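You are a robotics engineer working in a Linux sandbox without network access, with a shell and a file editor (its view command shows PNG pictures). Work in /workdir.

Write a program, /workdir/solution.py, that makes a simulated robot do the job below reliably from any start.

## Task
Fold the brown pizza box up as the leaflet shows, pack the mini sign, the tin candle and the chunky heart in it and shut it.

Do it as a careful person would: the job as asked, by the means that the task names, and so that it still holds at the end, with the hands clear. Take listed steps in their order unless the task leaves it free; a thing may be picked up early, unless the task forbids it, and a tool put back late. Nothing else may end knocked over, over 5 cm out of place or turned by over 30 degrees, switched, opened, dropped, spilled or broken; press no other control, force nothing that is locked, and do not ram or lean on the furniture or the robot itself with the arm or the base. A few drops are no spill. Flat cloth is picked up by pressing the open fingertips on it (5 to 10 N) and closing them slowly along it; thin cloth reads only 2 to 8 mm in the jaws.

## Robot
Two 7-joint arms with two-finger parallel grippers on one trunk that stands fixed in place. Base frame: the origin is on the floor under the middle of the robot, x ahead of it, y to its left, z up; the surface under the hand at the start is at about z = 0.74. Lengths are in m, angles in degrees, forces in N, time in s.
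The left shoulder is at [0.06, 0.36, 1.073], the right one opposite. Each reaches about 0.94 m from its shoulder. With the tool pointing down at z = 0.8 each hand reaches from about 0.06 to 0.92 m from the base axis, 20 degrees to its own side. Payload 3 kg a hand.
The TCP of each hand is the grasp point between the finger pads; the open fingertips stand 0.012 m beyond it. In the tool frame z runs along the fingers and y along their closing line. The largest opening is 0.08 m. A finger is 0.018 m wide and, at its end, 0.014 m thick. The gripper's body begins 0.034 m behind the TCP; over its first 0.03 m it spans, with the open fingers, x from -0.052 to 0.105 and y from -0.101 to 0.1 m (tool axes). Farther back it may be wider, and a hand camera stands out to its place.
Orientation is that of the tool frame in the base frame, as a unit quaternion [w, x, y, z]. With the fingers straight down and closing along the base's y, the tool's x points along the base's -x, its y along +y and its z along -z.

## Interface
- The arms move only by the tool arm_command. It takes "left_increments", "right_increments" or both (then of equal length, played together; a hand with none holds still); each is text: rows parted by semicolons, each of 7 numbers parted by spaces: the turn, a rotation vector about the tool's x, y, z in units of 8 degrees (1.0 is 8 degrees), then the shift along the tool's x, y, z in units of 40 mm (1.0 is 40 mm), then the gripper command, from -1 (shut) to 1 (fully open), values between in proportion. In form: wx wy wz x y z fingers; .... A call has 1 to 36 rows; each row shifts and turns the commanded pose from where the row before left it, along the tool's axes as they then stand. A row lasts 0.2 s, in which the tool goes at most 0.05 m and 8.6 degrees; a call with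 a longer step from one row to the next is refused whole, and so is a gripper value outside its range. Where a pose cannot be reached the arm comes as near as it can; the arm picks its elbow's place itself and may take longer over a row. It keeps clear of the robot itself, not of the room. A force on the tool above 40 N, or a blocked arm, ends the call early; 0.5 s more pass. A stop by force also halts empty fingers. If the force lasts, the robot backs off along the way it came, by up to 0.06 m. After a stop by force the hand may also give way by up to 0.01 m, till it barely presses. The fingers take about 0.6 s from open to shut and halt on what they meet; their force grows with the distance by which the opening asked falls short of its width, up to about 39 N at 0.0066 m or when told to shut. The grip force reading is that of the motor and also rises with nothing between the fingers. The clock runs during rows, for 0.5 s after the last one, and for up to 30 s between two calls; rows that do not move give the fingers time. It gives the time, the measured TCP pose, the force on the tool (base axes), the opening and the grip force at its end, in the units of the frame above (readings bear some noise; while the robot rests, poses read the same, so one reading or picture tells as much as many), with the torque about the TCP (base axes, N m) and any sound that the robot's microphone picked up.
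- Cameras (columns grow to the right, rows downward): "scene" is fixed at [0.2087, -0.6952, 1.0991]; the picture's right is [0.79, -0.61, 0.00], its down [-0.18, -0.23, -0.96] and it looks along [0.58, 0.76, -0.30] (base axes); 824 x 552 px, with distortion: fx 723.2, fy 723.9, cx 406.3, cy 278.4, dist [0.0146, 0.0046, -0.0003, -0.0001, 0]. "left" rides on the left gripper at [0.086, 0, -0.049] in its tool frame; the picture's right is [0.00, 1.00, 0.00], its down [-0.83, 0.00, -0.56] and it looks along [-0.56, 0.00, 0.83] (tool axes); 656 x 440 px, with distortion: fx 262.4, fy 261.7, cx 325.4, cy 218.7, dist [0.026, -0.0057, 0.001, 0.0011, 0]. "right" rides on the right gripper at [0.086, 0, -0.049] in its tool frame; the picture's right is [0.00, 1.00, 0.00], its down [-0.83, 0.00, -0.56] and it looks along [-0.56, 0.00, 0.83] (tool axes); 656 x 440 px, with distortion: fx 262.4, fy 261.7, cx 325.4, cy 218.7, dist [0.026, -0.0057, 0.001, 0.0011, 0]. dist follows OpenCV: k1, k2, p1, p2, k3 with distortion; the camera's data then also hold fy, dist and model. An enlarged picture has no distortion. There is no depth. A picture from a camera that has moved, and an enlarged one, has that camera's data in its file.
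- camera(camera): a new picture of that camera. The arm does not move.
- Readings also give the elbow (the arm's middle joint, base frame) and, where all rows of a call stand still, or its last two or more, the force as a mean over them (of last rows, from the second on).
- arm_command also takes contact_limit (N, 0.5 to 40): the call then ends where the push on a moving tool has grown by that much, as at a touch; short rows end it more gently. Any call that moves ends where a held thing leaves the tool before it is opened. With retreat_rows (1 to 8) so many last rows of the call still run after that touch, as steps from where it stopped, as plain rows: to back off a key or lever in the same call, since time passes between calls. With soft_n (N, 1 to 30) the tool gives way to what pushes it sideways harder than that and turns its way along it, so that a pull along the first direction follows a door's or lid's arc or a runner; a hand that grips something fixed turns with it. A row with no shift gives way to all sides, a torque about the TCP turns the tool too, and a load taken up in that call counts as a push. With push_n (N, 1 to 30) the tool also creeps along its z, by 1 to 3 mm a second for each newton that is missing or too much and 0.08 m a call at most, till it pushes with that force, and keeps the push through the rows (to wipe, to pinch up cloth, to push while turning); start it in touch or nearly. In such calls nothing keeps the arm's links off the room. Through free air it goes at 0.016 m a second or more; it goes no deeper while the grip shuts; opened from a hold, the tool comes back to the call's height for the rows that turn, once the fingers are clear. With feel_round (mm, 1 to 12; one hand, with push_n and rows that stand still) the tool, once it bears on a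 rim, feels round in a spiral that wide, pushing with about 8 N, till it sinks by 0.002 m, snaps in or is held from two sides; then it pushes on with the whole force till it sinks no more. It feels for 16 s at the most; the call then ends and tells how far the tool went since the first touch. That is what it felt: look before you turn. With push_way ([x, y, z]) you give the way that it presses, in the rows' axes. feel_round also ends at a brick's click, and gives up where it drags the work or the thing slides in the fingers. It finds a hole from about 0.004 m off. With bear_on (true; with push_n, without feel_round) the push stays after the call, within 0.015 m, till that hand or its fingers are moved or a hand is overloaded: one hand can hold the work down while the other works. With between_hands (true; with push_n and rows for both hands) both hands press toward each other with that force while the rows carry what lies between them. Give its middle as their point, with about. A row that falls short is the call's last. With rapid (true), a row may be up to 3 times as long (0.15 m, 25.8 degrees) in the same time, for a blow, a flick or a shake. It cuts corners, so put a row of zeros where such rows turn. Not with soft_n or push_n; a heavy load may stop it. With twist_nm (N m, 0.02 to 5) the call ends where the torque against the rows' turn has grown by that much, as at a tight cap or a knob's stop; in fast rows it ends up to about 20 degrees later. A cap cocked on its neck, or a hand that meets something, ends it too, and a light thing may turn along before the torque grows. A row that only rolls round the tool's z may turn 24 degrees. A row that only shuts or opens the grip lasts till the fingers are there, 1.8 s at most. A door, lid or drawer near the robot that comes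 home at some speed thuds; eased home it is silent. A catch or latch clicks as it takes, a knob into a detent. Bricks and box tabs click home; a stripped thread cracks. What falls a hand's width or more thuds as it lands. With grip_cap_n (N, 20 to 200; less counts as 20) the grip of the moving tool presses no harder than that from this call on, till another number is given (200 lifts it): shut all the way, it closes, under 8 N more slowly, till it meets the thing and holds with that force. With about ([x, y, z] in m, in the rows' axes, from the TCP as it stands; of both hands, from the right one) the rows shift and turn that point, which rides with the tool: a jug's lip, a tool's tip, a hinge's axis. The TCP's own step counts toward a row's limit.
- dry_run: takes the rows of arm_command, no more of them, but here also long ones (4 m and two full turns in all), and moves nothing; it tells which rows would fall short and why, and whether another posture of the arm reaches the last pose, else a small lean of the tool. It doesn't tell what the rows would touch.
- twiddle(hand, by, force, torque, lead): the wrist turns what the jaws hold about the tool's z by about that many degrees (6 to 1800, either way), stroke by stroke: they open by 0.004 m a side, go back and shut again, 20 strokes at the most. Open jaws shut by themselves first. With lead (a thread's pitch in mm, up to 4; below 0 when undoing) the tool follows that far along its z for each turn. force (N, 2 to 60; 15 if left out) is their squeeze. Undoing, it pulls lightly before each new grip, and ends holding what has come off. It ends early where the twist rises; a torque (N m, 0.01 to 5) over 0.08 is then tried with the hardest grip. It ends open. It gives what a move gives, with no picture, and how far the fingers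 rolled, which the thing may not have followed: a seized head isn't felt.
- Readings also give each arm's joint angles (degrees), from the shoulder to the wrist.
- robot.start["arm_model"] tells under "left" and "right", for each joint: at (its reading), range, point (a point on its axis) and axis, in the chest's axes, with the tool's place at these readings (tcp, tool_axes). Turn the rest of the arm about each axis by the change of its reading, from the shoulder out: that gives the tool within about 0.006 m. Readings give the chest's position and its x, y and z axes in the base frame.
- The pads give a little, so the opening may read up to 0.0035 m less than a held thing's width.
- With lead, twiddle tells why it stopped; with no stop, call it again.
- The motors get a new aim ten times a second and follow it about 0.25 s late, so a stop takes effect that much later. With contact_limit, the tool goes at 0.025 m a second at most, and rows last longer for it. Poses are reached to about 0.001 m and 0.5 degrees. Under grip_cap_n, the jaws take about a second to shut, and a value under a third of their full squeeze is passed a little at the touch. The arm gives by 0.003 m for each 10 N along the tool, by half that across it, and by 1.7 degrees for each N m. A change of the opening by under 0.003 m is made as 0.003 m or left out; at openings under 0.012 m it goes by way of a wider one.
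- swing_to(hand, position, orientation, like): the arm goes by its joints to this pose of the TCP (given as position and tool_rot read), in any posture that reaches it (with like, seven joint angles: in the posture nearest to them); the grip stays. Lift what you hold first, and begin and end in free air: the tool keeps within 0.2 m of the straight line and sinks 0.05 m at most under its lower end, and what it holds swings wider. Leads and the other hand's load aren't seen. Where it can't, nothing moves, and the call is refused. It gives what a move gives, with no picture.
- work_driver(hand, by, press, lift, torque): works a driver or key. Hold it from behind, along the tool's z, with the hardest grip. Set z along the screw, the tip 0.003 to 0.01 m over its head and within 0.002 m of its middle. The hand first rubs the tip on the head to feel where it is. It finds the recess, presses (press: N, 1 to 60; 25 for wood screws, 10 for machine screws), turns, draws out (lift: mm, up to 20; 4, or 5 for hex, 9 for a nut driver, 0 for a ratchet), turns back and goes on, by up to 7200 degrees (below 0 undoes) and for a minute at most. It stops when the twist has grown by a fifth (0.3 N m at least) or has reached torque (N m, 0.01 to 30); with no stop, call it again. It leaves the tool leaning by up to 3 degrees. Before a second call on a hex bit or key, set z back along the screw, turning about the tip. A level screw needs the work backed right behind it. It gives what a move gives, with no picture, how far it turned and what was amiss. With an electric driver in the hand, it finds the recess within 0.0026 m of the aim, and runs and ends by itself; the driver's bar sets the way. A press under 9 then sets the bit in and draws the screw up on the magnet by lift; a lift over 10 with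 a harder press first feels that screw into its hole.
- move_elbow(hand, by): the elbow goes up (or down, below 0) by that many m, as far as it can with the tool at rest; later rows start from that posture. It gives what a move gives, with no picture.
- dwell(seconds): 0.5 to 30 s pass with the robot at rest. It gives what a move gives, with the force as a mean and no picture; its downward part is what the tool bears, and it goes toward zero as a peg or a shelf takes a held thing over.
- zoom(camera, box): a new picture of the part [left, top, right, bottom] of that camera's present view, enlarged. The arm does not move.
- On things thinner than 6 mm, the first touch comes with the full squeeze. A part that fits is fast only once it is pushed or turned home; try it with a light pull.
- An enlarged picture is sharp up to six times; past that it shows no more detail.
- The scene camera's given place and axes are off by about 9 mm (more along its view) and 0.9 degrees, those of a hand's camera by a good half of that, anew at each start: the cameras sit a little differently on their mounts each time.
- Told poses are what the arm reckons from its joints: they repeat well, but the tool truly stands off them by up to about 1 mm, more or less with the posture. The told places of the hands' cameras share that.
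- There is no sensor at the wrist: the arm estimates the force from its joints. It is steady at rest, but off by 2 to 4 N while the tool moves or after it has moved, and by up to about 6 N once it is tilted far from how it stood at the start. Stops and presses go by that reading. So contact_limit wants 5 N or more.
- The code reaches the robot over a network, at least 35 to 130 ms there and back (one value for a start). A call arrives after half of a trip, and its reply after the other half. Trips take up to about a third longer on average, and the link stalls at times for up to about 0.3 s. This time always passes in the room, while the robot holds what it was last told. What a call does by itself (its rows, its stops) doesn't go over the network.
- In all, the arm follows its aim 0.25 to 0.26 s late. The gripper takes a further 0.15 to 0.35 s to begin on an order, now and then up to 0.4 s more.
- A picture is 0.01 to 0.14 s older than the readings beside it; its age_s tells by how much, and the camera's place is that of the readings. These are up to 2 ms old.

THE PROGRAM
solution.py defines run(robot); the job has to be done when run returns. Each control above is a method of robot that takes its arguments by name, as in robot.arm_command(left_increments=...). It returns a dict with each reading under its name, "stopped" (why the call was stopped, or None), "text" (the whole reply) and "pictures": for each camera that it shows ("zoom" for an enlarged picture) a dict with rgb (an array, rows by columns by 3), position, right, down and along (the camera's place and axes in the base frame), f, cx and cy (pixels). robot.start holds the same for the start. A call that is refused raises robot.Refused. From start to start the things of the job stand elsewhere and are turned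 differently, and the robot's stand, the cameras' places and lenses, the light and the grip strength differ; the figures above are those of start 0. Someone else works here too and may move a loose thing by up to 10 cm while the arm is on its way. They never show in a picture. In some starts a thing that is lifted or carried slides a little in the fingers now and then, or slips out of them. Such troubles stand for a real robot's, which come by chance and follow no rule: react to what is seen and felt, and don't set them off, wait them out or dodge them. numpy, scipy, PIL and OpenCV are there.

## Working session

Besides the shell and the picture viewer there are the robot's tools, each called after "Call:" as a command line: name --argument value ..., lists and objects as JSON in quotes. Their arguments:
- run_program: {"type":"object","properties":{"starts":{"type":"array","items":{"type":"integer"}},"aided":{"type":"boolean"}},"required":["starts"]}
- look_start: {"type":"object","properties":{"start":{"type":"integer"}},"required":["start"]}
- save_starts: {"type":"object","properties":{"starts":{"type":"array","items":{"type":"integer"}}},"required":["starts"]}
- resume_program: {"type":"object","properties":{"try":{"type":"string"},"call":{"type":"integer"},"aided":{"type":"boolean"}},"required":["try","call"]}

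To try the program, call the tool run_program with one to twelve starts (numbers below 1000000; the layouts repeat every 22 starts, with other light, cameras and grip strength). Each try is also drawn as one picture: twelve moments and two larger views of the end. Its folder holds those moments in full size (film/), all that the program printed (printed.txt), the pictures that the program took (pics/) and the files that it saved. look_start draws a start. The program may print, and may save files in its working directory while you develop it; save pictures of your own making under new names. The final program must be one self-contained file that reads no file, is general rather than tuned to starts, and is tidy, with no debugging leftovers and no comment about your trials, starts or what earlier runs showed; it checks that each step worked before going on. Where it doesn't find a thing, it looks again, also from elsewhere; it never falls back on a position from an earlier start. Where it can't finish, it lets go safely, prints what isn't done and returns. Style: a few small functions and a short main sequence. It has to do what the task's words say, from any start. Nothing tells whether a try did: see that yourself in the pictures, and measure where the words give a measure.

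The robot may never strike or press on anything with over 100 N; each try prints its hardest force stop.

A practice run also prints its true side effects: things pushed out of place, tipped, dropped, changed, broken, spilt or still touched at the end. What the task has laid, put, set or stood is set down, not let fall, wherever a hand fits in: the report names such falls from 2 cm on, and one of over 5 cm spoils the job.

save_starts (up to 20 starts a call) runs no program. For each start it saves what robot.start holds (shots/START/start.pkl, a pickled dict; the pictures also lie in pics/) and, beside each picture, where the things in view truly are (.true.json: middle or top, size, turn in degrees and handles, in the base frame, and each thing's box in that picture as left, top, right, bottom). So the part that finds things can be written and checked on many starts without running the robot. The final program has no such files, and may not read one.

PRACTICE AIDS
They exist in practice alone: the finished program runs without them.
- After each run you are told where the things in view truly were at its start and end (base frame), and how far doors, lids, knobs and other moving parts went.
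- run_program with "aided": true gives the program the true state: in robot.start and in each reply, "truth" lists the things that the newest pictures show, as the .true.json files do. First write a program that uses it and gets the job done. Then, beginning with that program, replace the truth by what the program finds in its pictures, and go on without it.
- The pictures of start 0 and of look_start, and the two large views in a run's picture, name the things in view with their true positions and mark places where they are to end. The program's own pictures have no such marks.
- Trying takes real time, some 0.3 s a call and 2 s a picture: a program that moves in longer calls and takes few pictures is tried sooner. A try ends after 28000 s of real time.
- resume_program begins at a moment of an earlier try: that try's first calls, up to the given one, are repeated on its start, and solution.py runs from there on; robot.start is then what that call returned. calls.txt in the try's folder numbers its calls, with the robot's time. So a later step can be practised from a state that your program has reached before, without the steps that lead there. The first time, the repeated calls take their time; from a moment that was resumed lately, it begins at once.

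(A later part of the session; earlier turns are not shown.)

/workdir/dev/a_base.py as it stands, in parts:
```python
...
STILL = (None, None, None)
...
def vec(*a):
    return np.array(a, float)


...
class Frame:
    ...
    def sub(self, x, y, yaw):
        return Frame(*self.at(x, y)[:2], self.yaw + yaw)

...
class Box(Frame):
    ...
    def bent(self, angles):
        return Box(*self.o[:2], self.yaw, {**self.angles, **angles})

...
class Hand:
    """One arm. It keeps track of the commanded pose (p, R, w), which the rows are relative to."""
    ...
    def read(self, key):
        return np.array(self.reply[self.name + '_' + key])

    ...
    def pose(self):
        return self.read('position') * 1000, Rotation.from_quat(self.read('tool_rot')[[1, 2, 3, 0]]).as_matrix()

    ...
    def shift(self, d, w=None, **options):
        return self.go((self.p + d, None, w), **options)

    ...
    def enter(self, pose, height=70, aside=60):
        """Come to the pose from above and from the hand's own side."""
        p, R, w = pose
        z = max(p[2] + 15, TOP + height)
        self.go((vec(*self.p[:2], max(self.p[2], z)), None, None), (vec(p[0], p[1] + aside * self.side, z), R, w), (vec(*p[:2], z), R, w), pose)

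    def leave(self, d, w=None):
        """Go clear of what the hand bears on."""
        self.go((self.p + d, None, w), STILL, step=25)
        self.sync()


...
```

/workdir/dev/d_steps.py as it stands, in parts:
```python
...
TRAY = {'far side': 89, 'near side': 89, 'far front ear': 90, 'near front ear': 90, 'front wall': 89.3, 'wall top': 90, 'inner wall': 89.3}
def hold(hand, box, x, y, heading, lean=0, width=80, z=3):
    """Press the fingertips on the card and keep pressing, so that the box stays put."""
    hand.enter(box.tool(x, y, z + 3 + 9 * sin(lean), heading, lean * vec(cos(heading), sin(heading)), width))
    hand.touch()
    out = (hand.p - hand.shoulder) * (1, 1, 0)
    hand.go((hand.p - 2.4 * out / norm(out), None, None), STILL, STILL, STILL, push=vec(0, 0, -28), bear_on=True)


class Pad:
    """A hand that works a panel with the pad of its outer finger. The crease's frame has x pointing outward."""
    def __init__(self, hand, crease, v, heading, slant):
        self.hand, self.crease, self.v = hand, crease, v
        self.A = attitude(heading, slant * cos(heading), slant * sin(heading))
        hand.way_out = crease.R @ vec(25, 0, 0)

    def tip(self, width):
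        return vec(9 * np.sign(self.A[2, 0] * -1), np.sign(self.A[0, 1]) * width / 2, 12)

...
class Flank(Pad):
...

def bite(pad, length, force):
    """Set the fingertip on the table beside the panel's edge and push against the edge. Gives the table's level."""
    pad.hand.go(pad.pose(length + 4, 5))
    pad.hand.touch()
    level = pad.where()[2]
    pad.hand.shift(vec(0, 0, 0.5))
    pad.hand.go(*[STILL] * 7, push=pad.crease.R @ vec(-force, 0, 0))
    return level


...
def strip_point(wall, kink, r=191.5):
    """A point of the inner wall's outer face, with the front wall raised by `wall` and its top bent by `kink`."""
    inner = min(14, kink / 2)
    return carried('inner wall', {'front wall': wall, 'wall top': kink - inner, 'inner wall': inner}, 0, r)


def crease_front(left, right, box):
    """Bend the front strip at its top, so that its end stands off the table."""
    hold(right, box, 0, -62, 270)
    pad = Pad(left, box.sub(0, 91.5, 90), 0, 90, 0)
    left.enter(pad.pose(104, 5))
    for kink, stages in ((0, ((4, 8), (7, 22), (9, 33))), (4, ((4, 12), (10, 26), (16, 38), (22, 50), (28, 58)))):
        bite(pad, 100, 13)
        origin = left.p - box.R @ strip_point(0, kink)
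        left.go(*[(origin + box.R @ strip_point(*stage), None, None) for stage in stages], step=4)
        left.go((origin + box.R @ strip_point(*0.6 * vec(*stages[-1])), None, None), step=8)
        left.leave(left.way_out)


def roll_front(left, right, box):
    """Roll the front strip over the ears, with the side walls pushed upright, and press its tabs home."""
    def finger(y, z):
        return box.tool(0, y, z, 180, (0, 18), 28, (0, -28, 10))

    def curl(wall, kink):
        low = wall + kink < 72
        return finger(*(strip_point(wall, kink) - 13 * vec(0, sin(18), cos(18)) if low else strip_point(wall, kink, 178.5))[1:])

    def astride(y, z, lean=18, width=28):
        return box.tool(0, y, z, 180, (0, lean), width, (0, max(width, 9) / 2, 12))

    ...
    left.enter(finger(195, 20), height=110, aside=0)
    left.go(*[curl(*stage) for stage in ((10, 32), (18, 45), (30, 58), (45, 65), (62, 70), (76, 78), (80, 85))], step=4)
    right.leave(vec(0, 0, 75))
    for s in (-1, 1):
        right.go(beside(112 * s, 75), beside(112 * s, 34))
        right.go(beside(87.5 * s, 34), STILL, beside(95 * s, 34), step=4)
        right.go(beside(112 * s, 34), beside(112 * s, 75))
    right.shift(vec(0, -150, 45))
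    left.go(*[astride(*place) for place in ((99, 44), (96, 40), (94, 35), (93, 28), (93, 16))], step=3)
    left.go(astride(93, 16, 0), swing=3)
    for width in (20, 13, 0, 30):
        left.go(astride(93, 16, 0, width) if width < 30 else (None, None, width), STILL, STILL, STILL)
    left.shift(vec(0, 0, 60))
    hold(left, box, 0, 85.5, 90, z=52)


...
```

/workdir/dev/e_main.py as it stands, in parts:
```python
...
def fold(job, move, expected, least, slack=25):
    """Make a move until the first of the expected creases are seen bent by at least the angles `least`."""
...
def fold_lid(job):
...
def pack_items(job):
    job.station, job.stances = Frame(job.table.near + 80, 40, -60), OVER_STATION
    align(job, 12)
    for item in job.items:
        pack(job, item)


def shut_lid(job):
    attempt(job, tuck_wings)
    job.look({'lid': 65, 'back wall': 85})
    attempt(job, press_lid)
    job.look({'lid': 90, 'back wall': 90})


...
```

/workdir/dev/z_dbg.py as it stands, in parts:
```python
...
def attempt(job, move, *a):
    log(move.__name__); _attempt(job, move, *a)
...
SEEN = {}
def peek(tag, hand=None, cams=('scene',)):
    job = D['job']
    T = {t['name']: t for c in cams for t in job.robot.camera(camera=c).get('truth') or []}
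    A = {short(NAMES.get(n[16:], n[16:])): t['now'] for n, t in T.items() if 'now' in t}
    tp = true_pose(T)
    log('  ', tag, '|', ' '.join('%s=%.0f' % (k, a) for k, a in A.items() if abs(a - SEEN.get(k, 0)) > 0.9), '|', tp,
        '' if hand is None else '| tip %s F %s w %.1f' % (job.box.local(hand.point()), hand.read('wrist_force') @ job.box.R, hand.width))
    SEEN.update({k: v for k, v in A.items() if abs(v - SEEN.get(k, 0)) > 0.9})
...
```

Call:
resume_program --try "085_start6" --call 145 --aided true

```text
start 6: the program ran to its end; ended at 310 s after 40 calls; force stops 0; side effects: shipper is still touched; picture: runs/089_start6/film.png
truly, at the start (base frame, m): brown pizza box middle [0.574, 0.095, 0.741], turned -177.0 degrees; mini sign middle [0.618, -0.327, 0.751], turned -92.0 degrees; brown pizza box inside top [0.574, 0.094, 0.743], turned -177.0 degrees; tin candle middle [0.844, -0.317, 0.756], turned -105.0 degrees; chunky heart middle [0.659, 0.348, 0.75], turned 83.0 degrees; brown pizza box front wall middle [0.567, 0.211, 0.741], turned to -0.0 degrees (shut 90.0, open 0.0); brown pizza box wall top middle [0.566, 0.238, 0.741], turned to -0.0 degrees (shut 90.0, open 0.0); brown pizza box inner wall middle [0.564, 0.265, 0.741], turned to 0.0 degrees (shut 90.0, open 0.0); brown pizza box left front ear middle [0.678, 0.219, 0.741], turned to -0.0 degrees (shut 90.0, open 0.0); brown pizza box left side middle [0.684, 0.102, 0.741], turned to 0.0 degrees (shut 90.0, open 0.0); brown pizza box right front ear middle [0.457, 0.206, 0.741], turned to -0.0 degrees (shut 90.0, open 0.0); brown pizza box right lid wing middle [0.486, -0.139, 0.741], turned to 0.0 degrees (shut 90.0, open 0.0); brown pizza box right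 side middle [0.463, 0.089, 0.741], turned to -0.0 degrees (shut 90.0, open 0.0); brown pizza box lid flap middle [0.593, -0.236, 0.741], turned to 0.0 degrees (shut 90.0, open 0.0); brown pizza box lid middle [0.587, -0.131, 0.741], turned to 0.0 degrees (shut 90.0, open 0.0); brown pizza box back wall middle [0.58, -0.02, 0.741], turned to -0.0 degrees (shut 90.0, open 0.0)
truly, at the end (base frame, m): brown pizza box middle [0.549, 0.108, 0.741], turned -176.0 degrees; mini sign middle [0.666, -0.346, 0.751], turned -93.0 degrees; brown pizza box inside top [0.549, 0.106, 0.743], turned -176.0 degrees; tin candle middle [0.844, -0.317, 0.756], turned -105.0 degrees; chunky heart middle [0.665, 0.364, 0.75], turned 84.0 degrees; brown pizza box back wall middle [0.556, -0.008, 0.742], turned to 0.3 degrees (shut 90.0, open 0.0); brown pizza box inner wall middle [0.538, 0.277, 0.744], turned to 0.6 degrees (shut 90.0, open 0.0); brown pizza box wall top middle [0.54, 0.251, 0.742], turned to 3.9 degrees (shut 90.0, open 0.0); brown pizza box front wall middle [0.542, 0.223, 0.742], turned to -0.0 degrees (shut 90.0, open 0.0); brown pizza box right front ear middle [0.476, 0.2, 0.773], turned to 72.7 degrees (shut 90.0, open 0.0); brown pizza box left front ear middle [0.611, 0.209, 0.773], turned to 71.1 degrees (shut 90.0, open 0.0); brown pizza box left back ear middle [0.653, -0.001, 0.763], turned to -6.7 degrees (shut 90.0, open 0.0); brown pizza box right back ear middle [0.458, -0.013, 0.763], turned to -10.7 degrees (shut 90.0, open 0.0); brown pizza box left side middle [0.643, 0.114, 0.764], turned to 71.4 degrees (shut 90.0, open 0.0); brown pizza box right side middle [0.456, 0.102, 0.765], turned to 72.5 degrees (shut 90.0, open 0.0); brown pizza box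 lid middle [0.563, -0.118, 0.742], turned to -0.4 degrees (shut 90.0, open 0.0)
truly, parts that move: brown pizza box front wall turns from 90 (shut) to 0 (open) degrees: -0 at the start, -0 to 6.3 on the way, -0 at the end; brown pizza box wall top turns from 90 (shut) to 0 (open) degrees: -0 at the start, -0.5 to 19.9 on the way, 3.9 at the end; brown pizza box inner wall turns from 90 (shut) to 0 (open) degrees: 0 at the start, -0.3 to 16.1 on the way, 0.6 at the end; brown pizza box left front ear turns from 90 (shut) to 0 (open) degrees: -0 at the start, -0 to 71.1 on the way, 71.1 at the end; brown pizza box left side turns from 90 (shut) to 0 (open) degrees: 0 at the start, 0 to 71.4 on the way, 71.4 at the end; brown pizza box right front ear turns from 90 (shut) to 0 (open) degrees: -0 at the start, -0 to 72.8 on the way, 72.7 at the end; brown pizza box right lid wing turns from 90 (shut) to 0 (open) degrees: 0 at the start, 0 to 0.3 on the way, 0.3 at the end; brown pizza box right side turns from 90 (shut) to 0 (open) degrees: -0 at the start, -0 to 72.6 on the way, 72.5 at the end
154/282s    bite | ffe=71 nfe=73 fbe=-7 nbe=-11 fs=71 ns=73 | [548.6 108.4   3.5] | tip [  1.2 151.2   3.6] F [ 1.  12.5 -0.4] w 79.9
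156/284s    (4, 8) | wt=5 iw=5 fw=3 | [548.6 108.4   3.5] | tip [  1.3 149.6  17.9] F [ 2. 11. -1.] w 79.9
158/285s    (8, 17) | iw=10 wt=11 fw=6 | [548.6 108.4   3.5] | tip [  1.2 145.   32.6] F [0.9 9.2 0.5] w 79.9
160/287s    (13, 22) | wt=-0 fw=1 iw=-0 | [548.6 108.4   3.5] | tip [  0.9 136.2  43.3] F [ 1.1  0.9 -1.7] w 79.6
162/288s    (18, 25) |  | [548.6 108.4   3.5] | tip [  0.9 131.3  53.7] F [-0.1 -1.  -2.2] w 79.6
164/289s    back |  | [548.6 108.4   3.5] | tip [  0.3 140.8  34.6] F [ 0.2 -2.  -0.1] w 79.6
166/291s    rest |  | [548.6 108.4   3.5] 
171/298s    bite |  | [549.  108.2   3.7] | tip [  0.2 150.8   3.1] F [ 3.3 12.2 -0.1] w 79.9
173/299s    (4, 12) | wt=2 iw=2 fw=3 | [549.  107.6   3.7] | tip [  0.4 150.   10.6] F [ 2.9 13.3 -1.7] w 79.9
175/301s    (10, 26) | iw=16 wt=20 fw=0 | [549.  107.6   3.7] | tip [  0.7 141.2  32.8] F [ 1.4 10.9  2. ] w 79.9
177/303s    (16, 38) | wt=4 iw=0 | [549.  107.6   3.7] | tip [ -0.3 124.9  48.6] F [ 1.1 -0.8 -2.3] w 79.6
179/305s    (22, 50) |  | [549.  107.6   3.7] | tip [ -0.2 109.4  61.4] F [ 1.   1.1 -2.8] w 79.6
181/306s    (28, 58) |  | [549.  107.6   3.7] | tip [ 0.3 94.9 69.5] F [ 0.5  0.5 -1.8] w 79.6
183/308s    back |  | [549.  107.6   3.7] | tip [ -0.1 126.4  47.7] F [ 1.6 -0.9 -0.9] w 79.6
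185/309s    rest |  | [549.  107.6   3.7]
```

```bash
cd /workdir && sh dev/build res 085_start6 145 <<'E'
def go(job):
    left, right, box = job.left, job.right, job.box
    hold(right, box, 0, -62, 270)
    pad = Pad(left, box.sub(0, 91.5, 90), 0, 90, 0)
    left.enter(pad.pose(104, 5))
    for first, stages in (((0, 0), ((4, 8), (6, 17), (2, 8))), ((1, 4), ((4, 12), (8, 26), (13, 38), (19, 50), (25, 58), (14, 38)))):
        bite(pad, 100, 13); peek('bite', left)
        origin = left.p - box.R @ strip_point(*first)
        for st in stages:
            left.go((origin + box.R @ strip_point(*st), None, None), step=4); peek(st, left)
        left.leave(left.way_out); SEEN.clear(); peek('rest')
E
```

```text
(no output)
```

Call:
resume_program --try "085_start6" --call 145 --aided true

```text
start 6: the program ran to its end; ended at 308 s after 36 calls; force stops 0; side effects: shipper is still touched; picture: runs/090_start6/film.png
truly, at the start (base frame, m): brown pizza box middle [0.574, 0.095, 0.741], turned -177.0 degrees; mini sign middle [0.618, -0.327, 0.751], turned -92.0 degrees; brown pizza box inside top [0.574, 0.094, 0.743], turned -177.0 degrees; tin candle middle [0.844, -0.317, 0.756], turned -105.0 degrees; chunky heart middle [0.659, 0.348, 0.75], turned 83.0 degrees; brown pizza box front wall middle [0.567, 0.211, 0.741], turned to -0.0 degrees (shut 90.0, open 0.0); brown pizza box wall top middle [0.566, 0.238, 0.741], turned to -0.0 degrees (shut 90.0, open 0.0); brown pizza box inner wall middle [0.564, 0.265, 0.741], turned to 0.0 degrees (shut 90.0, open 0.0); brown pizza box left front ear middle [0.678, 0.219, 0.741], turned to -0.0 degrees (shut 90.0, open 0.0); brown pizza box left side middle [0.684, 0.102, 0.741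], turned to 0.0 degrees (shut 90.0, open 0.0); brown pizza box right front ear middle [0.457, 0.206, 0.741], turned to -0.0 degrees (shut 90.0, open 0.0); brown pizza box right lid wing middle [0.486, -0.139, 0.741], turned to 0.0 degrees (shut 90.0, open 0.0); brown pizza box right side middle [0.463, 0.089, 0.741], turned to -0.0 degrees (shut 90.0, open 0.0); brown pizza box lid flap middle [0.593, -0.236, 0.741], turned to 0.0 degrees (shut 90.0, open 0.0); brown pizza box lid middle [0.587, -0.131, 0.741], turned to 0.0 degrees (shut 90.0, open 0.0); brown pizza box back wall middle [0.58, -0.02, 0.741], turned to -0.0 degrees (shut 90.0, open 0.0)
truly, at the end (base frame, m): brown pizza box middle [0.549, 0.108, 0.741], turned -176.0 degrees; mini sign middle [0.666, -0.346, 0.751], turned -93.0 degrees; brown pizza box inside top [0.549, 0.106, 0.743], turned -176.0 degrees; tin candle middle [0.844, -0.317, 0.756], turned -105.0 degrees; chunky heart middle [0.665, 0.364, 0.75], turned 84.0 degrees; brown pizza box inner wall middle [0.539, 0.273, 0.762], turned to 1.0 degrees (shut 90.0, open 0.0); brown pizza box wall top middle [0.54, 0.25, 0.748], turned to 24.5 degrees (shut 90.0, open 0.0); brown pizza box back wall middle [0.556, -0.008, 0.742], turned to 0.3 degrees (shut 90.0, open 0.0); brown pizza box front wall middle [0.542, 0.223, 0.744], turned to 6.0 degrees (shut 90.0, open 0.0); brown pizza box right front ear middle [0.476, 0.2, 0.773], turned to 72.7 degrees (shut 90.0, open 0.0); brown pizza box left front ear middle [0.611, 0.21, 0.773], turned to 71.1 degrees (shut 90.0, open 0.0); brown pizza box left back ear middle [0.653, -0.001, 0.763], turned to -6.7 degrees (shut 90.0, open 0.0); brown pizza box right back ear middle [0.458,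 -0.013, 0.763], turned to -10.7 degrees (shut 90.0, open 0.0); brown pizza box left side middle [0.643, 0.114, 0.764], turned to 71.4 degrees (shut 90.0, open 0.0); brown pizza box right side middle [0.456, 0.102, 0.765], turned to 72.6 degrees (shut 90.0, open 0.0); brown pizza box lid middle [0.563, -0.118, 0.742], turned to -0.3 degrees (shut 90.0, open 0.0)
truly, parts that move: brown pizza box front wall turns from 90 (shut) to 0 (open) degrees: -0 at the start, -0 to 21.5 on the way, 6 at the end; brown pizza box wall top turns from 90 (shut) to 0 (open) degrees: -0 at the start, -0 to 52.4 on the way, 24.5 at the end; brown pizza box inner wall turns from 90 (shut) to 0 (open) degrees: 0 at the start, 0 to 14.7 on the way, 1 at the end; brown pizza box left front ear turns from 90 (shut) to 0 (open) degrees: -0 at the start, -0 to 71.1 on the way, 71.1 at the end; brown pizza box left side turns from 90 (shut) to 0 (open) degrees: 0 at the start, 0 to 71.4 on the way, 71.4 at the end; brown pizza box right front ear turns from 90 (shut) to 0 (open) degrees: -0 at the start, -0 to 72.8 on the way, 72.7 at the end; brown pizza box right lid wing turns from 90 (shut) to 0 (open) degrees: 0 at the start, 0 to 0.3 on the way, 0.3 at the end; brown pizza box right side turns from 90 (shut) to 0 (open) degrees: -0 at the start, -0 to 72.6 on the way, 72.6 at the end
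154/282s    bite | ffe=71 nfe=73 fbe=-7 nbe=-11 fs=71 ns=73 | [548.6 108.4   3.5] | tip [  1.2 151.2   3.6] F [ 1.  12.5 -0.4] w 79.9
156/284s    (4, 8) | iw=5 wt=6 fw=3 | [548.6 108.4   3.5] | tip [  1.3 149.6  17.8] F [ 2.3 10.9 -0.2] w 79.9
158/285s    (6, 17) | iw=11 wt=11 | [548.6 108.4   3.5] | tip [  1.3 145.9  28.7] F [ 1.2 11.2  0. ] w 79.9
160/286s    (2, 8) | wt=6 iw=6 fw=-0 | [548.6 108.    3.4] | tip [  1.4 149.5  13.8] F [ 2.2 10.4  1.2] w 79.9
162/288s    rest | nfe=73 ffe=71 fbe=-7 nbe=-11 fs=71 ns=73 | [548.6 108.    3.4] 
167/295s    bite |  | [549.  108.    3.6] | tip [  0.6 150.8   3.3] F [ 0.4 12.8  0.5] w 79.9
169/296s    (4, 12) | wt=5 iw=4 fw=4 | [549.  107.6   3.7] | tip [  0.6 149.3  15.3] F [ 0.2 11.3 -0.4] w 79.9
171/298s    (8, 26) | iw=14 wt=14 fw=6 | [549.  107.6   3.7] | tip [  0.8 142.7  33.3] F [ 1.5 11.9  1.1] w 79.9
173/300s    (13, 38) | wt=32 fw=8 | [549.  107.6   3.7] | tip [  0.5 129.9  49.8] F [2.3 5.2 0.2] w 79.9
175/302s    (19, 50) | wt=45 fw=14 | [549.  107.6   3.7] | tip [  0.4 114.3  62.9] F [ 2.1  4.8 -1. ] w 79.9
177/303s    (25, 58) | iw=13 wt=52 fw=22 | [549.  107.6   3.7] | tip [  0.  100.3  71.5] F [ 0.2  3.  -1.8] w 79.9
179/306s    (14, 38) | iw=7 wt=40 fw=11 | [549.  107.6   3.7] | tip [  0.2 126.9  50.6] F [1.1 0.4 0.6] w 79.9
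181/307s    rest | iw=1 wt=24 fw=6 nfe=73 ffe=71 fbe=-7 nbe=-11 fs=71 ns=73 | [549.  107.6   3.7]
```

```bash
cd /workdir && python3 - <<'E'
import re
p='dev/d_steps.py'; s=open(p).read()
s=s.replace('''def bite(pad, length, force):''','''def bite(pad, length, force, down=0):''')
s=s.replace('''    pad.hand.shift(vec(0, 0, 0.5))
    pad.hand.go(*[STILL] * 7, push=pad.crease.R @ vec(-force, 0, 0))''','''    if not down:
        pad.hand.shift(vec(0, 0, 0.5))
    pad.hand.go(*[STILL] * 7, push=pad.crease.R @ vec(-force, 0, -down))''')
a=s.index('def crease_front'); b=s.index('def roll_front')
s=s[:a]+'''def crease_front(left, right, box):
    """Bend the front strip at its top. Each round leaves its end higher, so that the next has a safer hold."""
    hold(right, box, 0, -62, 270)
    pad = Pad(left, box.sub(0, 91.5, 90), 0, 90, 0)
    left.enter(pad.pose(104, 5))
    for rest, *stages in (((0, 0), (4, 8), (6, 17), (2, 8)), ((0, 2), (4, 10), (7, 22), (8, 32), (3, 18)),
                          ((1, 6), (4, 14), (8, 26), (13, 38), (19, 50), (25, 58), (14, 38))):
        bite(pad, 100, 13, 4)
        origin = left.p - box.R @ strip_point(*rest)
        left.go(*[(origin + box.R @ strip_point(*stage), None, None) for stage in stages], step=4)
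        left.leave(left.way_out)


'''+s[b:]
s=s.replace("return vec(9 * np.sign(self.A[2, 0] * -1), np.sign(self.A[0, 1]) * width / 2, 12)","return vec(9 * np.sign(self.slant), np.sign(self.A[0, 1]) * width / 2, 12)")
s=s.replace("self.hand, self.crease, self.v = hand, crease, v\n","self.hand, self.crease, self.v, self.slant = hand, crease, v, slant\n")
open(p,'w').write(s)
E
sh dev/build res 085_start6 145 <<'E'
def go(job):
    leave = Hand.leave
    def l(self, *a): leave(self, *a); peek('leave')
    Hand.leave = l
    fold(job, crease_front, {'wall top': 25, 'front wall': 8, 'inner wall': 5}, [12])
    Hand.leave = leave
    fold(job, roll_front, {'front wall': 89, 'wall top': 90, 'inner wall': 89, 'far side': 89, 'near side': 89}, [80, 70, 60])
    job.box = job.box.bent(TRAY)
    fold(job, fold_back_ears, {'far back ear': 90, 'near back ear': 90}, [45, 45])
    fold_lid(job); pack_items(job); shut_lid(job)
E
```

```text
(no output)
```

Call:
resume_program --try "085_start6" --call 145 --aided true

```text
start 6: the program ran to its end; ended at 758 s after 240 calls; force stops 1, the hardest at 45 N; side effects: none; picture: runs/091_start6/film.png
truly, at the start (base frame, m): brown pizza box middle [0.574, 0.095, 0.741], turned -177.0 degrees; mini sign middle [0.618, -0.327, 0.751], turned -92.0 degrees; brown pizza box inside top [0.574, 0.094, 0.743], turned -177.0 degrees; tin candle middle [0.844, -0.317, 0.756], turned -105.0 degrees; chunky heart middle [0.659, 0.348, 0.75], turned 83.0 degrees; brown pizza box front wall middle [0.567, 0.211, 0.741], turned to -0.0 degrees (shut 90.0, open 0.0); brown pizza box wall top middle [0.566, 0.238, 0.741], turned to -0.0 degrees (shut 90.0, open 0.0); brown pizza box inner wall middle [0.564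, 0.265, 0.741], turned to 0.0 degrees (shut 90.0, open 0.0); brown pizza box left front ear middle [0.678, 0.219, 0.741], turned to -0.0 degrees (shut 90.0, open 0.0); brown pizza box left side middle [0.684, 0.102, 0.741], turned to 0.0 degrees (shut 90.0, open 0.0); brown pizza box right front ear middle [0.457, 0.206, 0.741], turned to -0.0 degrees (shut 90.0, open 0.0); brown pizza box right lid wing middle [0.486, -0.139, 0.741], turned to 0.0 degrees (shut 90.0, open 0.0); brown pizza box right side middle [0.463, 0.089, 0.741], turned to -0.0 degrees (shut 90.0, open 0.0); brown pizza box lid flap middle [0.593, -0.236, 0.741], turned to 0.0 degrees (shut 90.0, open 0.0); brown pizza box lid middle [0.587, -0.131, 0.741], turned to 0.0 degrees (shut 90.0, open 0.0); brown pizza box back wall middle [0.58, -0.02, 0.741], turned to -0.0 degrees (shut 90.0, open 0.0)
truly, at the end (base frame, m): brown pizza box middle [0.533, 0.042, 0.741], turned 120.0 degrees; mini sign middle [0.666, -0.346, 0.751], turned -93.0 degrees; brown pizza box inside top [0.531, 0.041, 0.743], turned 120.0 degrees; tin candle middle [0.844, -0.317, 0.756], turned -105.0 degrees; chunky heart middle [0.667, 0.365, 0.75], turned 84.0 degrees; brown pizza box left lid wing middle [0.431, -0.125, 0.851], turned to 53.1 degrees (shut 90.0, open 0.0); brown pizza box lid flap middle [0.345, -0.067, 0.919], turned to 94.1 degrees (shut 90.0, open 0.0); brown pizza box wall top middle [0.609, 0.086, 0.79], turned to 88.5 degrees (shut 90.0, open 0.0); brown pizza box lid middle [0.375, -0.05, 0.84], turned to 15.9 degrees (shut 90.0, open 0.0); brown pizza box inner wall middle [0.606, 0.084, 0.766], turned to 90.6 degrees (shut 90.0, open 0.0); brown pizza box front wall middle [0.612, 0.088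, 0.766], turned to 89.4 degrees (shut 90.0, open 0.0); brown pizza box right side middle [0.489, 0.117, 0.766], turned to 89.2 degrees (shut 90.0, open 0.0); brown pizza box left back ear middle [0.485, -0.055, 0.766], turned to 86.7 degrees (shut 90.0, open 0.0); brown pizza box left side middle [0.576, -0.034, 0.766], turned to 89.2 degrees (shut 90.0, open 0.0); brown pizza box right lid wing middle [0.335, 0.037, 0.85], turned to 45.7 degrees (shut 90.0, open 0.0); brown pizza box right back ear middle [0.426, 0.049, 0.766], turned to 87.5 degrees (shut 90.0, open 0.0)
truly, parts that move: brown pizza box front wall turns from 90 (shut) to 0 (open) degrees: -0 at the start, -0 to 90.5 on the way, 89.4 at the end; brown pizza box wall top turns from 90 (shut) to 0 (open) degrees: -0 at the start, -0 to 98 on the way, 88.5 at the end; brown pizza box inner wall turns from 90 (shut) to 0 (open) degrees: 0 at the start, 0 to 107.8 on the way, 90.6 at the end; brown pizza box left front ear turns from 90 (shut) to 0 (open) degrees: -0 at the start, -0 to 115.6 on the way, 89.6 at the end; brown pizza box left side turns from 90 (shut) to 0 (open) degrees: 0 at the start, 0 to 90.4 on the way, 89.2 at the end; brown pizza box right front ear turns from 90 (shut) to 0 (open) degrees: -0 at the start, -0 to 113.6 on the way, 89.6 at the end; brown pizza box right lid wing turns from 90 (shut) to 0 (open) degrees: 0 at the start, 0 to 91.6 on the way, 45.7 at the end; brown pizza box right side turns from 90 (shut) to 0 (open) degrees: -0 at the start, -0 to 90.4 on the way, 89.2 at the end
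145/0s crease_front
156/287s    leave | iw=1 wt=1 fw=1 nfe=73 ffe=71 fbe=-7 fs=71 nbe=-11 ns=73 | [549.  108.4   3.7] 
162/299s    leave | wt=3 | [549.  108.6   3.7] 
168/313s    leave | iw=4 wt=26 fw=2 | [549.4 108.2   3.4] 
170/314s    leave |  | [549.4 108.2   3.4] 
172/316s    leave |  | [549.4 108.4   3.5] 
174/318s    leave |  | [549.4 108.2   3.4] 
177/322s  look [548.8 108.7   3.1] err [-0.5  0.5 -0.2] wt=13(26) fw=7(2) iw=10(4)
177/322s roll_front
193/363s   STOP stopped in row 8 (left hand): the force on the tool passed its limit at 45 N (the readings are from after the stop); the commanded pose is now the mea 
198/369s  look [551.7  69.2   3.2] err [-1.6  0.9 -0.2] fw=61(43) wt=23(45) iw=13(4) fs=69() ns=-1()
198/369s roll_front
222/427s    heard: click, click
228/434s  look [554.   73.3   3. ] err [ 0.3  0.7 -0.6] fw=85(89) wt=77(89) iw=88(90) fs=86(89) ns=84(89)
228/434s fold_back_ears
243/467s  look [554.7  73.2   2. ] err [ 2.   0.8 -1. ] fbe=182() nbe=90()
243/467s fold_far_wing
273/526s  look [557.5  71.6   0.4] err [ 1.8  0.7 -0.8] fw=51(53)
273/526s fold_near_wing
287/557s  look [556.7  71.4   1. ] err [ 1.9  0.3 -0.9] nw=39(46)
287/557s fold_flap
310/602s  look [556.8  72.6   1.2] err [ 2.2 -0.3 -0.8] flap=49(89)
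311/602s   grip chunky heart left h 42 0 0 room 108
315/608s   sight chunky heart True [665.9 363.4  82.5] err [ 0.9 -0.6 -1.5]
316/608s   grip chunky heart left h 82 0 0 room 147
320/614s   sight chunky heart True [666.1 362.9  82.5] err [ 1.1 -1.1 -1.5]
323/620s   held 48.4
327/630s   lowered 0.8 [666.  364.   82.5] w 48.4
332/635s   sight chunky heart True [668.2 364.2  84. ] err [ 1.2 -0.8  0. ]
332/635s fold_flap
346/665s  look [556.2  75.8   1.4] err [ 1.6  2.7 -0.7] flap=79(94)
346/665s lift_lid
360/697s  look [557.1  75.1   0.8] err [ 1.7  1.4 -0.8] bw=18() lid=-5(-1)
360/697s raise_back
372/731s  look [558.6  74.3   1.5] err [ 2.2  0.7 -0.1] bw=34() lid=22(17) fw=69() nw=40(46)
372/731s slide_tray
382/755s   fit failed
382/755s   fit failed
385/757s  look [535.4  41.2 -60. ] err [ 2.4 -0.4  0. ] 
Not done the mini sign is out of reach
```

View /workdir/runs/091_start6/film.png

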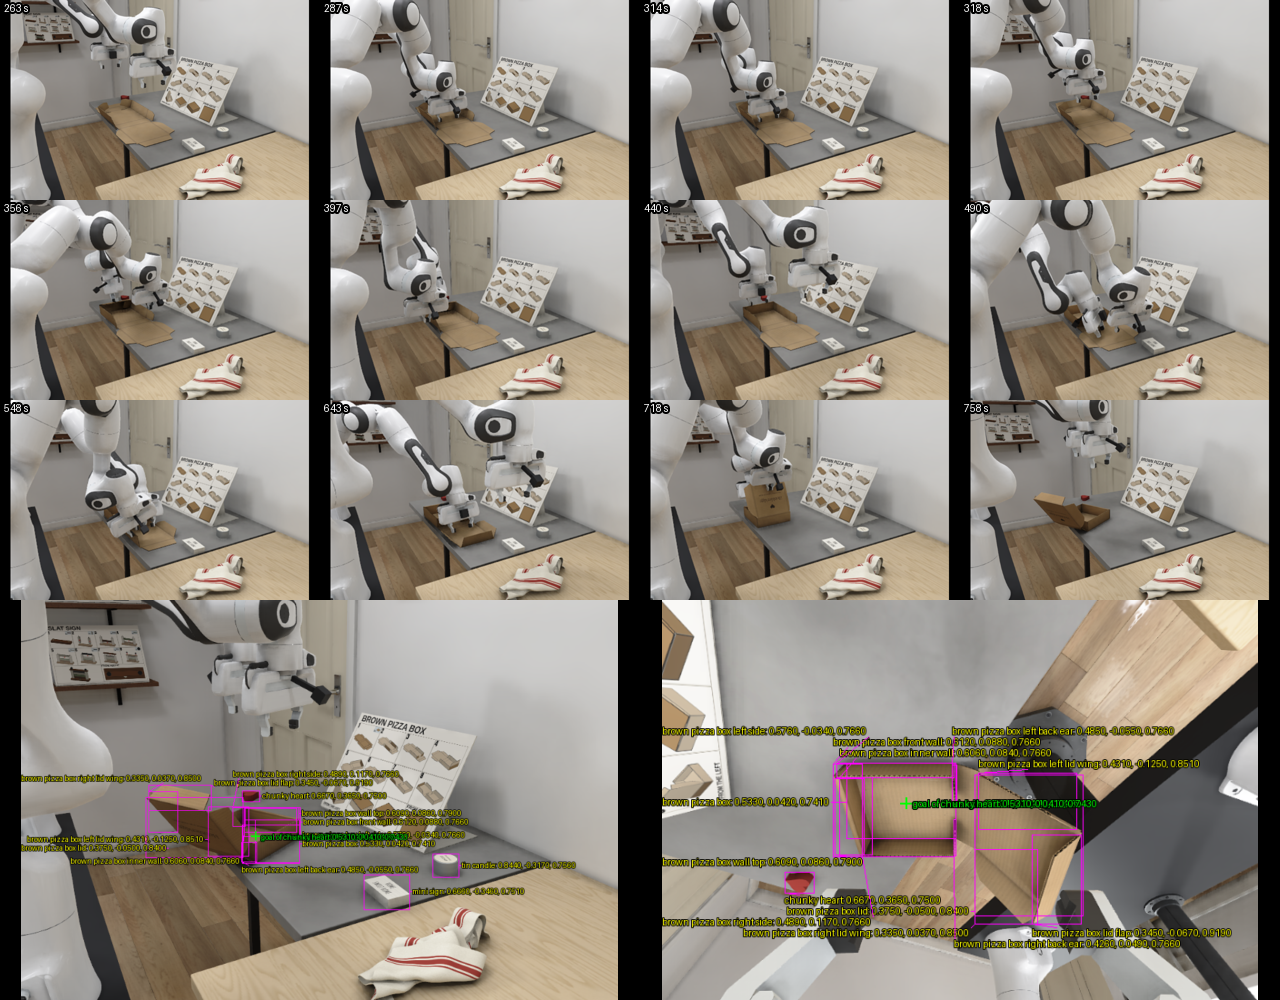

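```bash
cd /workdir && sed -n 178,198p runs/091_start6/calls.txt; ls runs/091_start6 runs/091_start6/pics | head -70; cat dev/mont.py dev/off.py
```

```text
178 324.2 s arm_command
179 327.7 s arm_command
180 330.8 s arm_command
181 332.2 s arm_command
182 336.4 s arm_command
183 344.3 s arm_command
184 346.3 s arm_command
185 347.7 s arm_command
186 349.6 s arm_command
187 352.2 s arm_command
188 353.4 s arm_command
189 356.0 s arm_command
190 358.6 s arm_command
191 359.8 s arm_command
192 361.2 s arm_command
193 363.4 s arm_command
194 364.8 s arm_command
195 365.8 s arm_command
196 369.6 s arm_command
197 369.7 s camera
198 369.8 s camera
runs/091_start6:
calls.txt
film
film.png
pics
printed.txt
solution.py
state_177.pkl
state_198.pkl
state_228.pkl
state_243.pkl
state_273.pkl
state_287.pkl
state_310.pkl
state_346.pkl
state_360.pkl
state_372.pkl
state_385.pkl

runs/091_start6/pics:
178_right.json
178_right.png
190_scene.json
190_scene.png
196_scene.json
196_scene.png
202_scene.json
202_scene.png
204_scene.json
204_scene.png
206_scene.json
206_scene.png
208_scene.json
208_scene.png
210_left.json
210_left.png
211_right.json
211_right.png
233_left.json
233_left.png
234_right.json
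234_right.png
266_left.json
266_left.png
267_right.json
267_right.png
283_left.json
283_left.png
284_right.json
284_right.png
315_left.json
315_left.png
316_right.json
316_right.png
330_left.json
330_left.png
331_right.json
331_right.png
354_left.json
354_left.png
355_right.json
355_right.png
361_left.json
361_left.png
366_left.json
366_left.png
378_left.json
378_left.png
392_left.json
392_left.png
import sys,cv2,numpy as np
def mont(files,out,cols=3,w=660,labels=None):
    ims=[]
    for i,f in enumerate(files):
        im=cv2.imread(f) if isinstance(f,str) else f
        s=w/im.shape[1]
        im=cv2.resize(im,None,fx=s,fy=s,interpolation=cv2.INTER_AREA if s<1 else cv2.INTER_CUBIC)
        l=labels[i] if labels else (f[-40:] if isinstance(f,str) else str(i))
        cv2.putText(im,l,(5,18),0,0.55,(0,0,0),3);cv2.putText(im,l,(5,18),0,0.55,(0,255,255),1)
        ims.append(im)
    h=max(i.shape[0] for i in ims)
    rows=(len(ims)+cols-1)//cols
    M=np.zeros((rows*h,cols*w,3),np.uint8)
    for i,im in enumerate(ims):
        M[i//cols*h:i//cols*h+im.shape[0],i%cols*w:i%cols*w+im.shape[1]]=im[:,:w]
    cv2.imwrite(out,M)
if __name__=='__main__':
    mont(sys.argv[4:],sys.argv[1],int(sys.argv[2]),int(sys.argv[3]))
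import pickle,time,sys,warnings
from scipy.optimize import least_squares
for f in ('lib2','dbg','vis'): exec(open(f'/workdir/dev/{f}.py').read())
sys.path.insert(0,'/workdir/dev')
from mont import mont
def survey(path):
    S=pickle.load(open(path,'rb')); M={'left':np.zeros(7),'right':np.zeros(7)}
    T={t['name']:t for c,r in S for t in r['truth']}
    return [View(r['pictures'][c],M[c]) for c,r in S],M,T
def exact(T):
    A,B=[],[]
    for n,t in T.items():
        if not n.startswith('brown'): continue
        n=n[16:]
        if n=='': A.append((0,0)); B.append(t['centre'][:2])
        P={'right side':(-86.6,0),'left side':(86.6,0),'front wall':(0,91.5),'back wall':(0,-91.5),'wall top':(0,139.7),'inner wall':(0,146.4),'lid':(0,-139.7),'lid flap':(0,-312.5)}
        if n in P: A.append(P[n]); B.append(t['pivot'][:2])
    A,B=np.array(A),np.array(B)*1000; a,b=A-A.mean(0),B-B.mean(0)
    yaw=np.degrees(np.arctan2((a[:,0]*b[:,1]-a[:,1]*b[:,0]).sum(),(a*b).sum()))
    return vec(*(B.mean(0)-turn(0,0,yaw)[:2,:2]@A.mean(0)),yaw)
```

```bash
cd /workdir && grep -v "met\|hold\|bite" runs/059_start6/printed.txt | cut -c1-200; sh dev/build res 091_start6 177 <<'E'
def go(job):
    go = Hand.go
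    def g(self, *a, **k):
        if k.get('step') in (3, 4) and self.name == 'left':
            for x in a: go(self, x, **k); peek('L', self)
            return
        r = go(self, *a, **k); peek(self.name[0], job.left); return r
    Hand.go = g
    attempt(job, roll_front)
E
```

```text
begin | fFE=75 nFE=76 nBE=-11 | 551.0 100.3 0.6  
  rest pad [101.1   0.4  46.4] F [-2.  -0.2 -0.1] | fS=74 nS=73 fBE=-13 FW=8 WT=24 IW=1 | 551.4 100.0 0.8  
  over | fS=75 nS=75 fFE=107 nFE=108 FW=80 WT=72 IW=11 | 551.6 100.2 0.8  | tip [ 0.8 90.3 54.7] F [ 0.4  0.5 12. ] w 28.6
  free | WT=72 | 551.6 100.2 0.8  | tip [ 0.8 90.3 54.7] F [ 0.4  0.5 12. ] w 28.6
  pushed | fS=77 nS=88 fFE=109 nFE=89 WT=75 IW=10 | 551.6 100.2 0.8  | tip [-102.2  -60.1   34.4] F [-1.5  0.6  0.8] w 0.0
  nudged | nS=85 | 551.6 100.2 0.8  | tip [ 0.8 90.3 54.7] F [ 0.4  0.5 12. ] w 28.6
  pushed | fS=90 fFE=89 FW=79 WT=79 | 551.4 100.2 0.8  | tip [101.5 -59.9  35. ] F [0.8 0.1 0.9] w 0.0
  nudged | fS=86 | 551.4 100.2 0.8  | tip [ 0.8 90.3 54.7] F [ 0.4  0.5 12. ] w 28.6
  (99, 44) | nS=86 fFE=93 nFE=93 FW=83 WT=81 | 551.4 100.2 0.8  | tip [ 0.6 86.3 49.9] F [0.9 1.  6.2] w 28.4
  (96, 40) | fS=89 nS=89 fFE=94 nFE=94 FW=86 WT=89 | 551.4 100.2 0.8  | tip [ 0.7 83.6 45.7] F [1.5 1.2 7. ] w 28.4
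  (94, 35) | fS=91 nS=91 FW=89 WT=97 | 551.4 100.2 0.8  | tip [ 0.8 81.3 41.1] F [2.5 0.1 6. ] w 28.4
  (93, 28) | fFE=93 nFE=93 WT=98 IW=26 | 551.4 100.2 0.8  | tip [ 0.1 79.8 33.7] F [ 1.9 -1.2  7.2] w 28.6
  (93, 16) | fFE=91 nFE=91 IW=45 | 551.4 100.2 0.8  | tip [ 0.1 79.4 20.9] F [-0.2 -0.9  4.7] w 28.8
  upright | fFE=90 nFE=90 IW=53 | 550.8 101.4 0.8  | tip [-0.4 79.7 15.4] F [3.  0.9 2. ] w 28.6

  shut 20 | WT=97 IW=62 | 551.2 101.8 0.6  | tip [-0.  83.6 15.4] F [ 2.7 -1.6  2.6] w 22.5

  shut 13 | fS=89 nS=89 WT=82 IW=83 | 551.4 103.8 0.8  | tip [ 0.1 87.2 16. ] F [ 1.2 -2.7  1.5] w 18.4

  shut 0 | FW=90 WT=72 IW=108 | 551.4 101.8 0.5  | tip [ 0.7 89.7 16.3] F [ 0.4 -2.6  5.5] w 9.0
  end | WT=77 IW=102 | 551.2 102.8 0.6  | tip [-0.6 89.7 75. ] F [ 0.6 -0.6 -1.1] w 30.1
```

Call:
resume_program --try "091_start6" --call 177 --aided true

```text
start 6: the program ran to its end; ended at 372 s after 48 calls; force stops 1, the hardest at 40 N; side effects: none; picture: runs/092_start6/film.png
truly, at the start (base frame, m): brown pizza box middle [0.574, 0.095, 0.741], turned -177.0 degrees; mini sign middle [0.618, -0.327, 0.751], turned -92.0 degrees; brown pizza box inside top [0.574, 0.094, 0.743], turned -177.0 degrees; tin candle middle [0.844, -0.317, 0.756], turned -105.0 degrees; chunky heart middle [0.659, 0.348, 0.75], turned 83.0 degrees; brown pizza box front wall middle [0.567, 0.211, 0.741], turned to -0.0 degrees (shut 90.0, open 0.0); brown pizza box wall top middle [0.566, 0.238, 0.741], turned to -0.0 degrees (shut 90.0, open 0.0); brown pizza box inner wall middle [0.564, 0.265, 0.741], turned to 0.0 degrees (shut 90.0, open 0.0); brown pizza box left front ear middle [0.678, 0.219, 0.741], turned to -0.0 degrees (shut 90.0, open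 0.0); brown pizza box left side middle [0.684, 0.102, 0.741], turned to 0.0 degrees (shut 90.0, open 0.0); brown pizza box right front ear middle [0.457, 0.206, 0.741], turned to -0.0 degrees (shut 90.0, open 0.0); brown pizza box right lid wing middle [0.486, -0.139, 0.741], turned to 0.0 degrees (shut 90.0, open 0.0); brown pizza box right side middle [0.463, 0.089, 0.741], turned to -0.0 degrees (shut 90.0, open 0.0); brown pizza box lid flap middle [0.593, -0.236, 0.741], turned to 0.0 degrees (shut 90.0, open 0.0); brown pizza box lid middle [0.587, -0.131, 0.741], turned to 0.0 degrees (shut 90.0, open 0.0); brown pizza box back wall middle [0.58, -0.02, 0.741], turned to -0.0 degrees (shut 90.0, open 0.0)
truly, at the end (base frame, m): brown pizza box middle [0.551, 0.063, 0.741], turned -176.0 degrees; mini sign middle [0.666, -0.346, 0.751], turned -93.0 degrees; brown pizza box inside top [0.551, 0.062, 0.743], turned -176.0 degrees; tin candle middle [0.844, -0.317, 0.756], turned -105.0 degrees; chunky heart middle [0.665, 0.364, 0.75], turned 84.0 degrees; brown pizza box inner wall middle [0.543, 0.188, 0.805], turned to 4.1 degrees (shut 90.0, open 0.0); brown pizza box wall top middle [0.543, 0.19, 0.778], turned to 45.3 degrees (shut 90.0, open 0.0); brown pizza box front wall middle [0.544, 0.172, 0.758], turned to 43.8 degrees (shut 90.0, open 0.0); brown pizza box left front ear middle [0.611, 0.165, 0.772], turned to 71.3 degrees (shut 90.0, open 0.0); brown pizza box left back ear middle [0.655, -0.045, 0.764], turned to -6.7 degrees (shut 90.0, open 0.0); brown pizza box right front ear middle [0.48, 0.156, 0.772], turned to 72.9 degrees (shut 90.0, open 0.0); brown pizza box left lid wing middle [0.667, -0.159, 0.742], turned to 0.2 degrees (shut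 90.0, open 0.0); brown pizza box back wall middle [0.559, -0.052, 0.742], turned to 0.0 degrees (shut 90.0, open 0.0); brown pizza box lid middle [0.566, -0.162, 0.742], turned to -0.1 degrees (shut 90.0, open 0.0); brown pizza box left side middle [0.644, 0.069, 0.765], turned to 74.0 degrees (shut 90.0, open 0.0); brown pizza box right side middle [0.459, 0.057, 0.765], turned to 75.3 degrees (shut 90.0, open 0.0)
truly, parts that move: brown pizza box front wall turns from 90 (shut) to 0 (open) degrees: -0 at the start, -0 to 79.8 on the way, 43.8 at the end; brown pizza box wall top turns from 90 (shut) to 0 (open) degrees: -0 at the start, -0 to 78.9 on the way, 45.3 at the end; brown pizza box inner wall turns from 90 (shut) to 0 (open) degrees: 0 at the start, 0 to 12.7 on the way, 4.1 at the end; brown pizza box left front ear turns from 90 (shut) to 0 (open) degrees: -0 at the start, -0 to 109.2 on the way, 71.3 at the end; brown pizza box left side turns from 90 (shut) to 0 (open) degrees: 0 at the start, 0 to 84.5 on the way, 74 at the end; brown pizza box right front ear turns from 90 (shut) to 0 (open) degrees: -0 at the start, -0 to 107.8 on the way, 72.9 at the end; brown pizza box right lid wing turns from 90 (shut) to 0 (open) degrees: 0 at the start, 0 to 0.3 on the way, 0.2 at the end; brown pizza box right side turns from 90 (shut) to 0 (open) degrees: -0 at the start, -0 to 84.5 on the way, 75.3 at the end
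 [ 15.  260.3 229.5] F [ 0.5 -2.  -0.7] w 79.6
182/330s    r |  | [549.4 108.2   3.4] | tip [ 15.  260.3 229.5] F [ 0.5 -2.  -0.7] w 79.6
184/331s    r |  | [549.4 108.4   3.5] | tip [ 15.  260.3 229.5] F [ 0.5 -2.  -0.7] w 79.6
186/335s    l | iw=4 wt=26 fw=2 | [549.4 108.4   3.5] | tip [ -0.9 220.9   9.9] F [1.6 0.3 0.5] w 28.4
188/337s    L | iw=7 wt=36 fw=-0 | [549.4 108.4   3.5] | tip [  0.1 204.3  19.8] F [2.3 4.2 0.3] w 28.1
190/339s    L | iw=10 wt=47 fw=9 | [549.4 108.4   3.5] | tip [ -0.5 186.9  39. ] F [ 0.1  3.7 -2. ] w 28.3
192/342s    L | iw=13 wt=59 fw=20 | [549.4 108.6   3.5] | tip [ -0.3 165.6  53. ] F [ 0.3  4.2 -1.4] w 28.1
194/344s    L | wt=65 fw=36 | [549.4 108.6   3.5] | tip [ -0.4 143.   62.5] F [ 1.5  3.7 -1.1] w 28.3
196/346s    L | wt=70 fw=53 nfe=74 ffe=74 ns=72 | [549.4 108.6   3.5] | tip [ -0.3 118.4  64.4] F [1.4 3.8 0.3] w 28.3
198/348s    L | wt=72 fw=70 nfe=97 ffe=98 | [549.4 108.6   3.5] | tip [ 0.  96.4 59.2] F [-0.9  2.1  6.6] w 28.6
200/349s    L | fw=76 nfe=106 ffe=107 ns=74 fs=74 | [549.4 108.6   3.5] | tip [-0.1 89.6 56.1] F [-1.5  1.5 11.9] w 29.0
202/351s    r | wt=74 | [549.6 108.6   3.5] | tip [-0.1 89.6 56.1] F [-1.5  1.5 11.9] w 29.0
204/353s    r | wt=75 ns=75 nfe=108 ffe=108 fs=75 | [549.6 108.6   3.5] | tip [-0.1 89.6 56.1] F [-1.5  1.5 11.9] w 29.0
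206/355s    r | wt=76 ns=84 nfe=87 | [549.6 108.6   3.5] | tip [-0.1 89.6 56.1] F [-1.5  1.5 11.9] w 29.0
208/357s    r |  | [549.6 108.6   3.5] | tip [-0.1 89.6 56.1] F [-1.5  1.5 11.9] w 29.0
210/359s    r | wt=77 fw=0 fs=76 | [549.6 108.6   3.5] | tip [-0.1 89.6 56.1] F [-1.5  1.5 11.9] w 29.0
212/362s    r | wt=78 fs=84 ffe=87 | [549.6 108.6   3.5] | tip [-0.1 89.6 56.1] F [-1.5  1.5 11.9] w 29.0
214/363s    r |  | [549.6 108.6   3.5] | tip [-0.1 89.6 56.1] F [-1.5  1.5 11.9] w 29.0
216/365s    r |  | [549.6 108.6   3.5] | tip [-0.1 89.6 56.1] F [-1.5  1.5 11.9] w 29.0
218/366s    L | iw=10 nfe=90 ffe=90 | [549.6 108.6   3.5] | tip [ 0.2 88.5 54.3] F [-3.   5.  14.3] w 28.6
220/367s    L | iw=12 nfe=93 ffe=93 | [549.6 108.6   3.5] | tip [ 0.7 86.1 53.1] F [-8.4  6.3 24.2] w 29.0
221/369s   STOP stopped in row 2 (left hand): the force on the tool passed its limit at 40 N (the readings are from after the stop); the commanded pose is now the mea 
223/370s    l | iw=4 wt=45 ffe=71 nfe=73 fs=74 ns=75 | [551.2  63.4   3.7] | tip [  1.1  84.8 116.5] F [ 0.3  0.3 -2. ] w 28.4
225/371s    r |  | [551.2  63.4   3.7] | tip [  1.1  84.8 116.5] F [ 0.3  0.3 -2. ] w 28.4
```

```bash
cd /workdir && python3 - <<'E'
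p='dev/d_steps.py'; s=open(p).read()
old=s[s.index("    left.go(*[astride(*place) for place in ((99, 44)"):s.index("    left.go(astride(93, 16, 0), swing=3)")]
s=s.replace(old,'''    left.shift(vec(0, 0, 3))
    left.go(astride(117, 48, 18, 44), STILL, STILL)
    left.go(*[astride(y, z, 18, width) for y, z, width in ((115, 43, 44), (111, 42, 40), (107, 42, 36), (103, 42, 32), (99, 42, 28))], step=3)
    left.go(*[astride(*place) for place in ((96, 40), (94, 35), (93, 28), (93, 16))], step=3)
''')
open(p,'w').write(s)
E
sh dev/build res 091_start6 177 <<'E'
def go(job):
    go = Hand.go
    def g(self, *a, **k):
        if k.get('step') == 3 and self.name == 'left':
            for x in a: go(self, x, **k); peek('L', self)
            return
        r = go(self, *a, **k)
        if self.name == 'left': peek('l', job.left)
        return r
    Hand.go = g
    attempt(job, roll_front)
E
```

```text
(no output)
```

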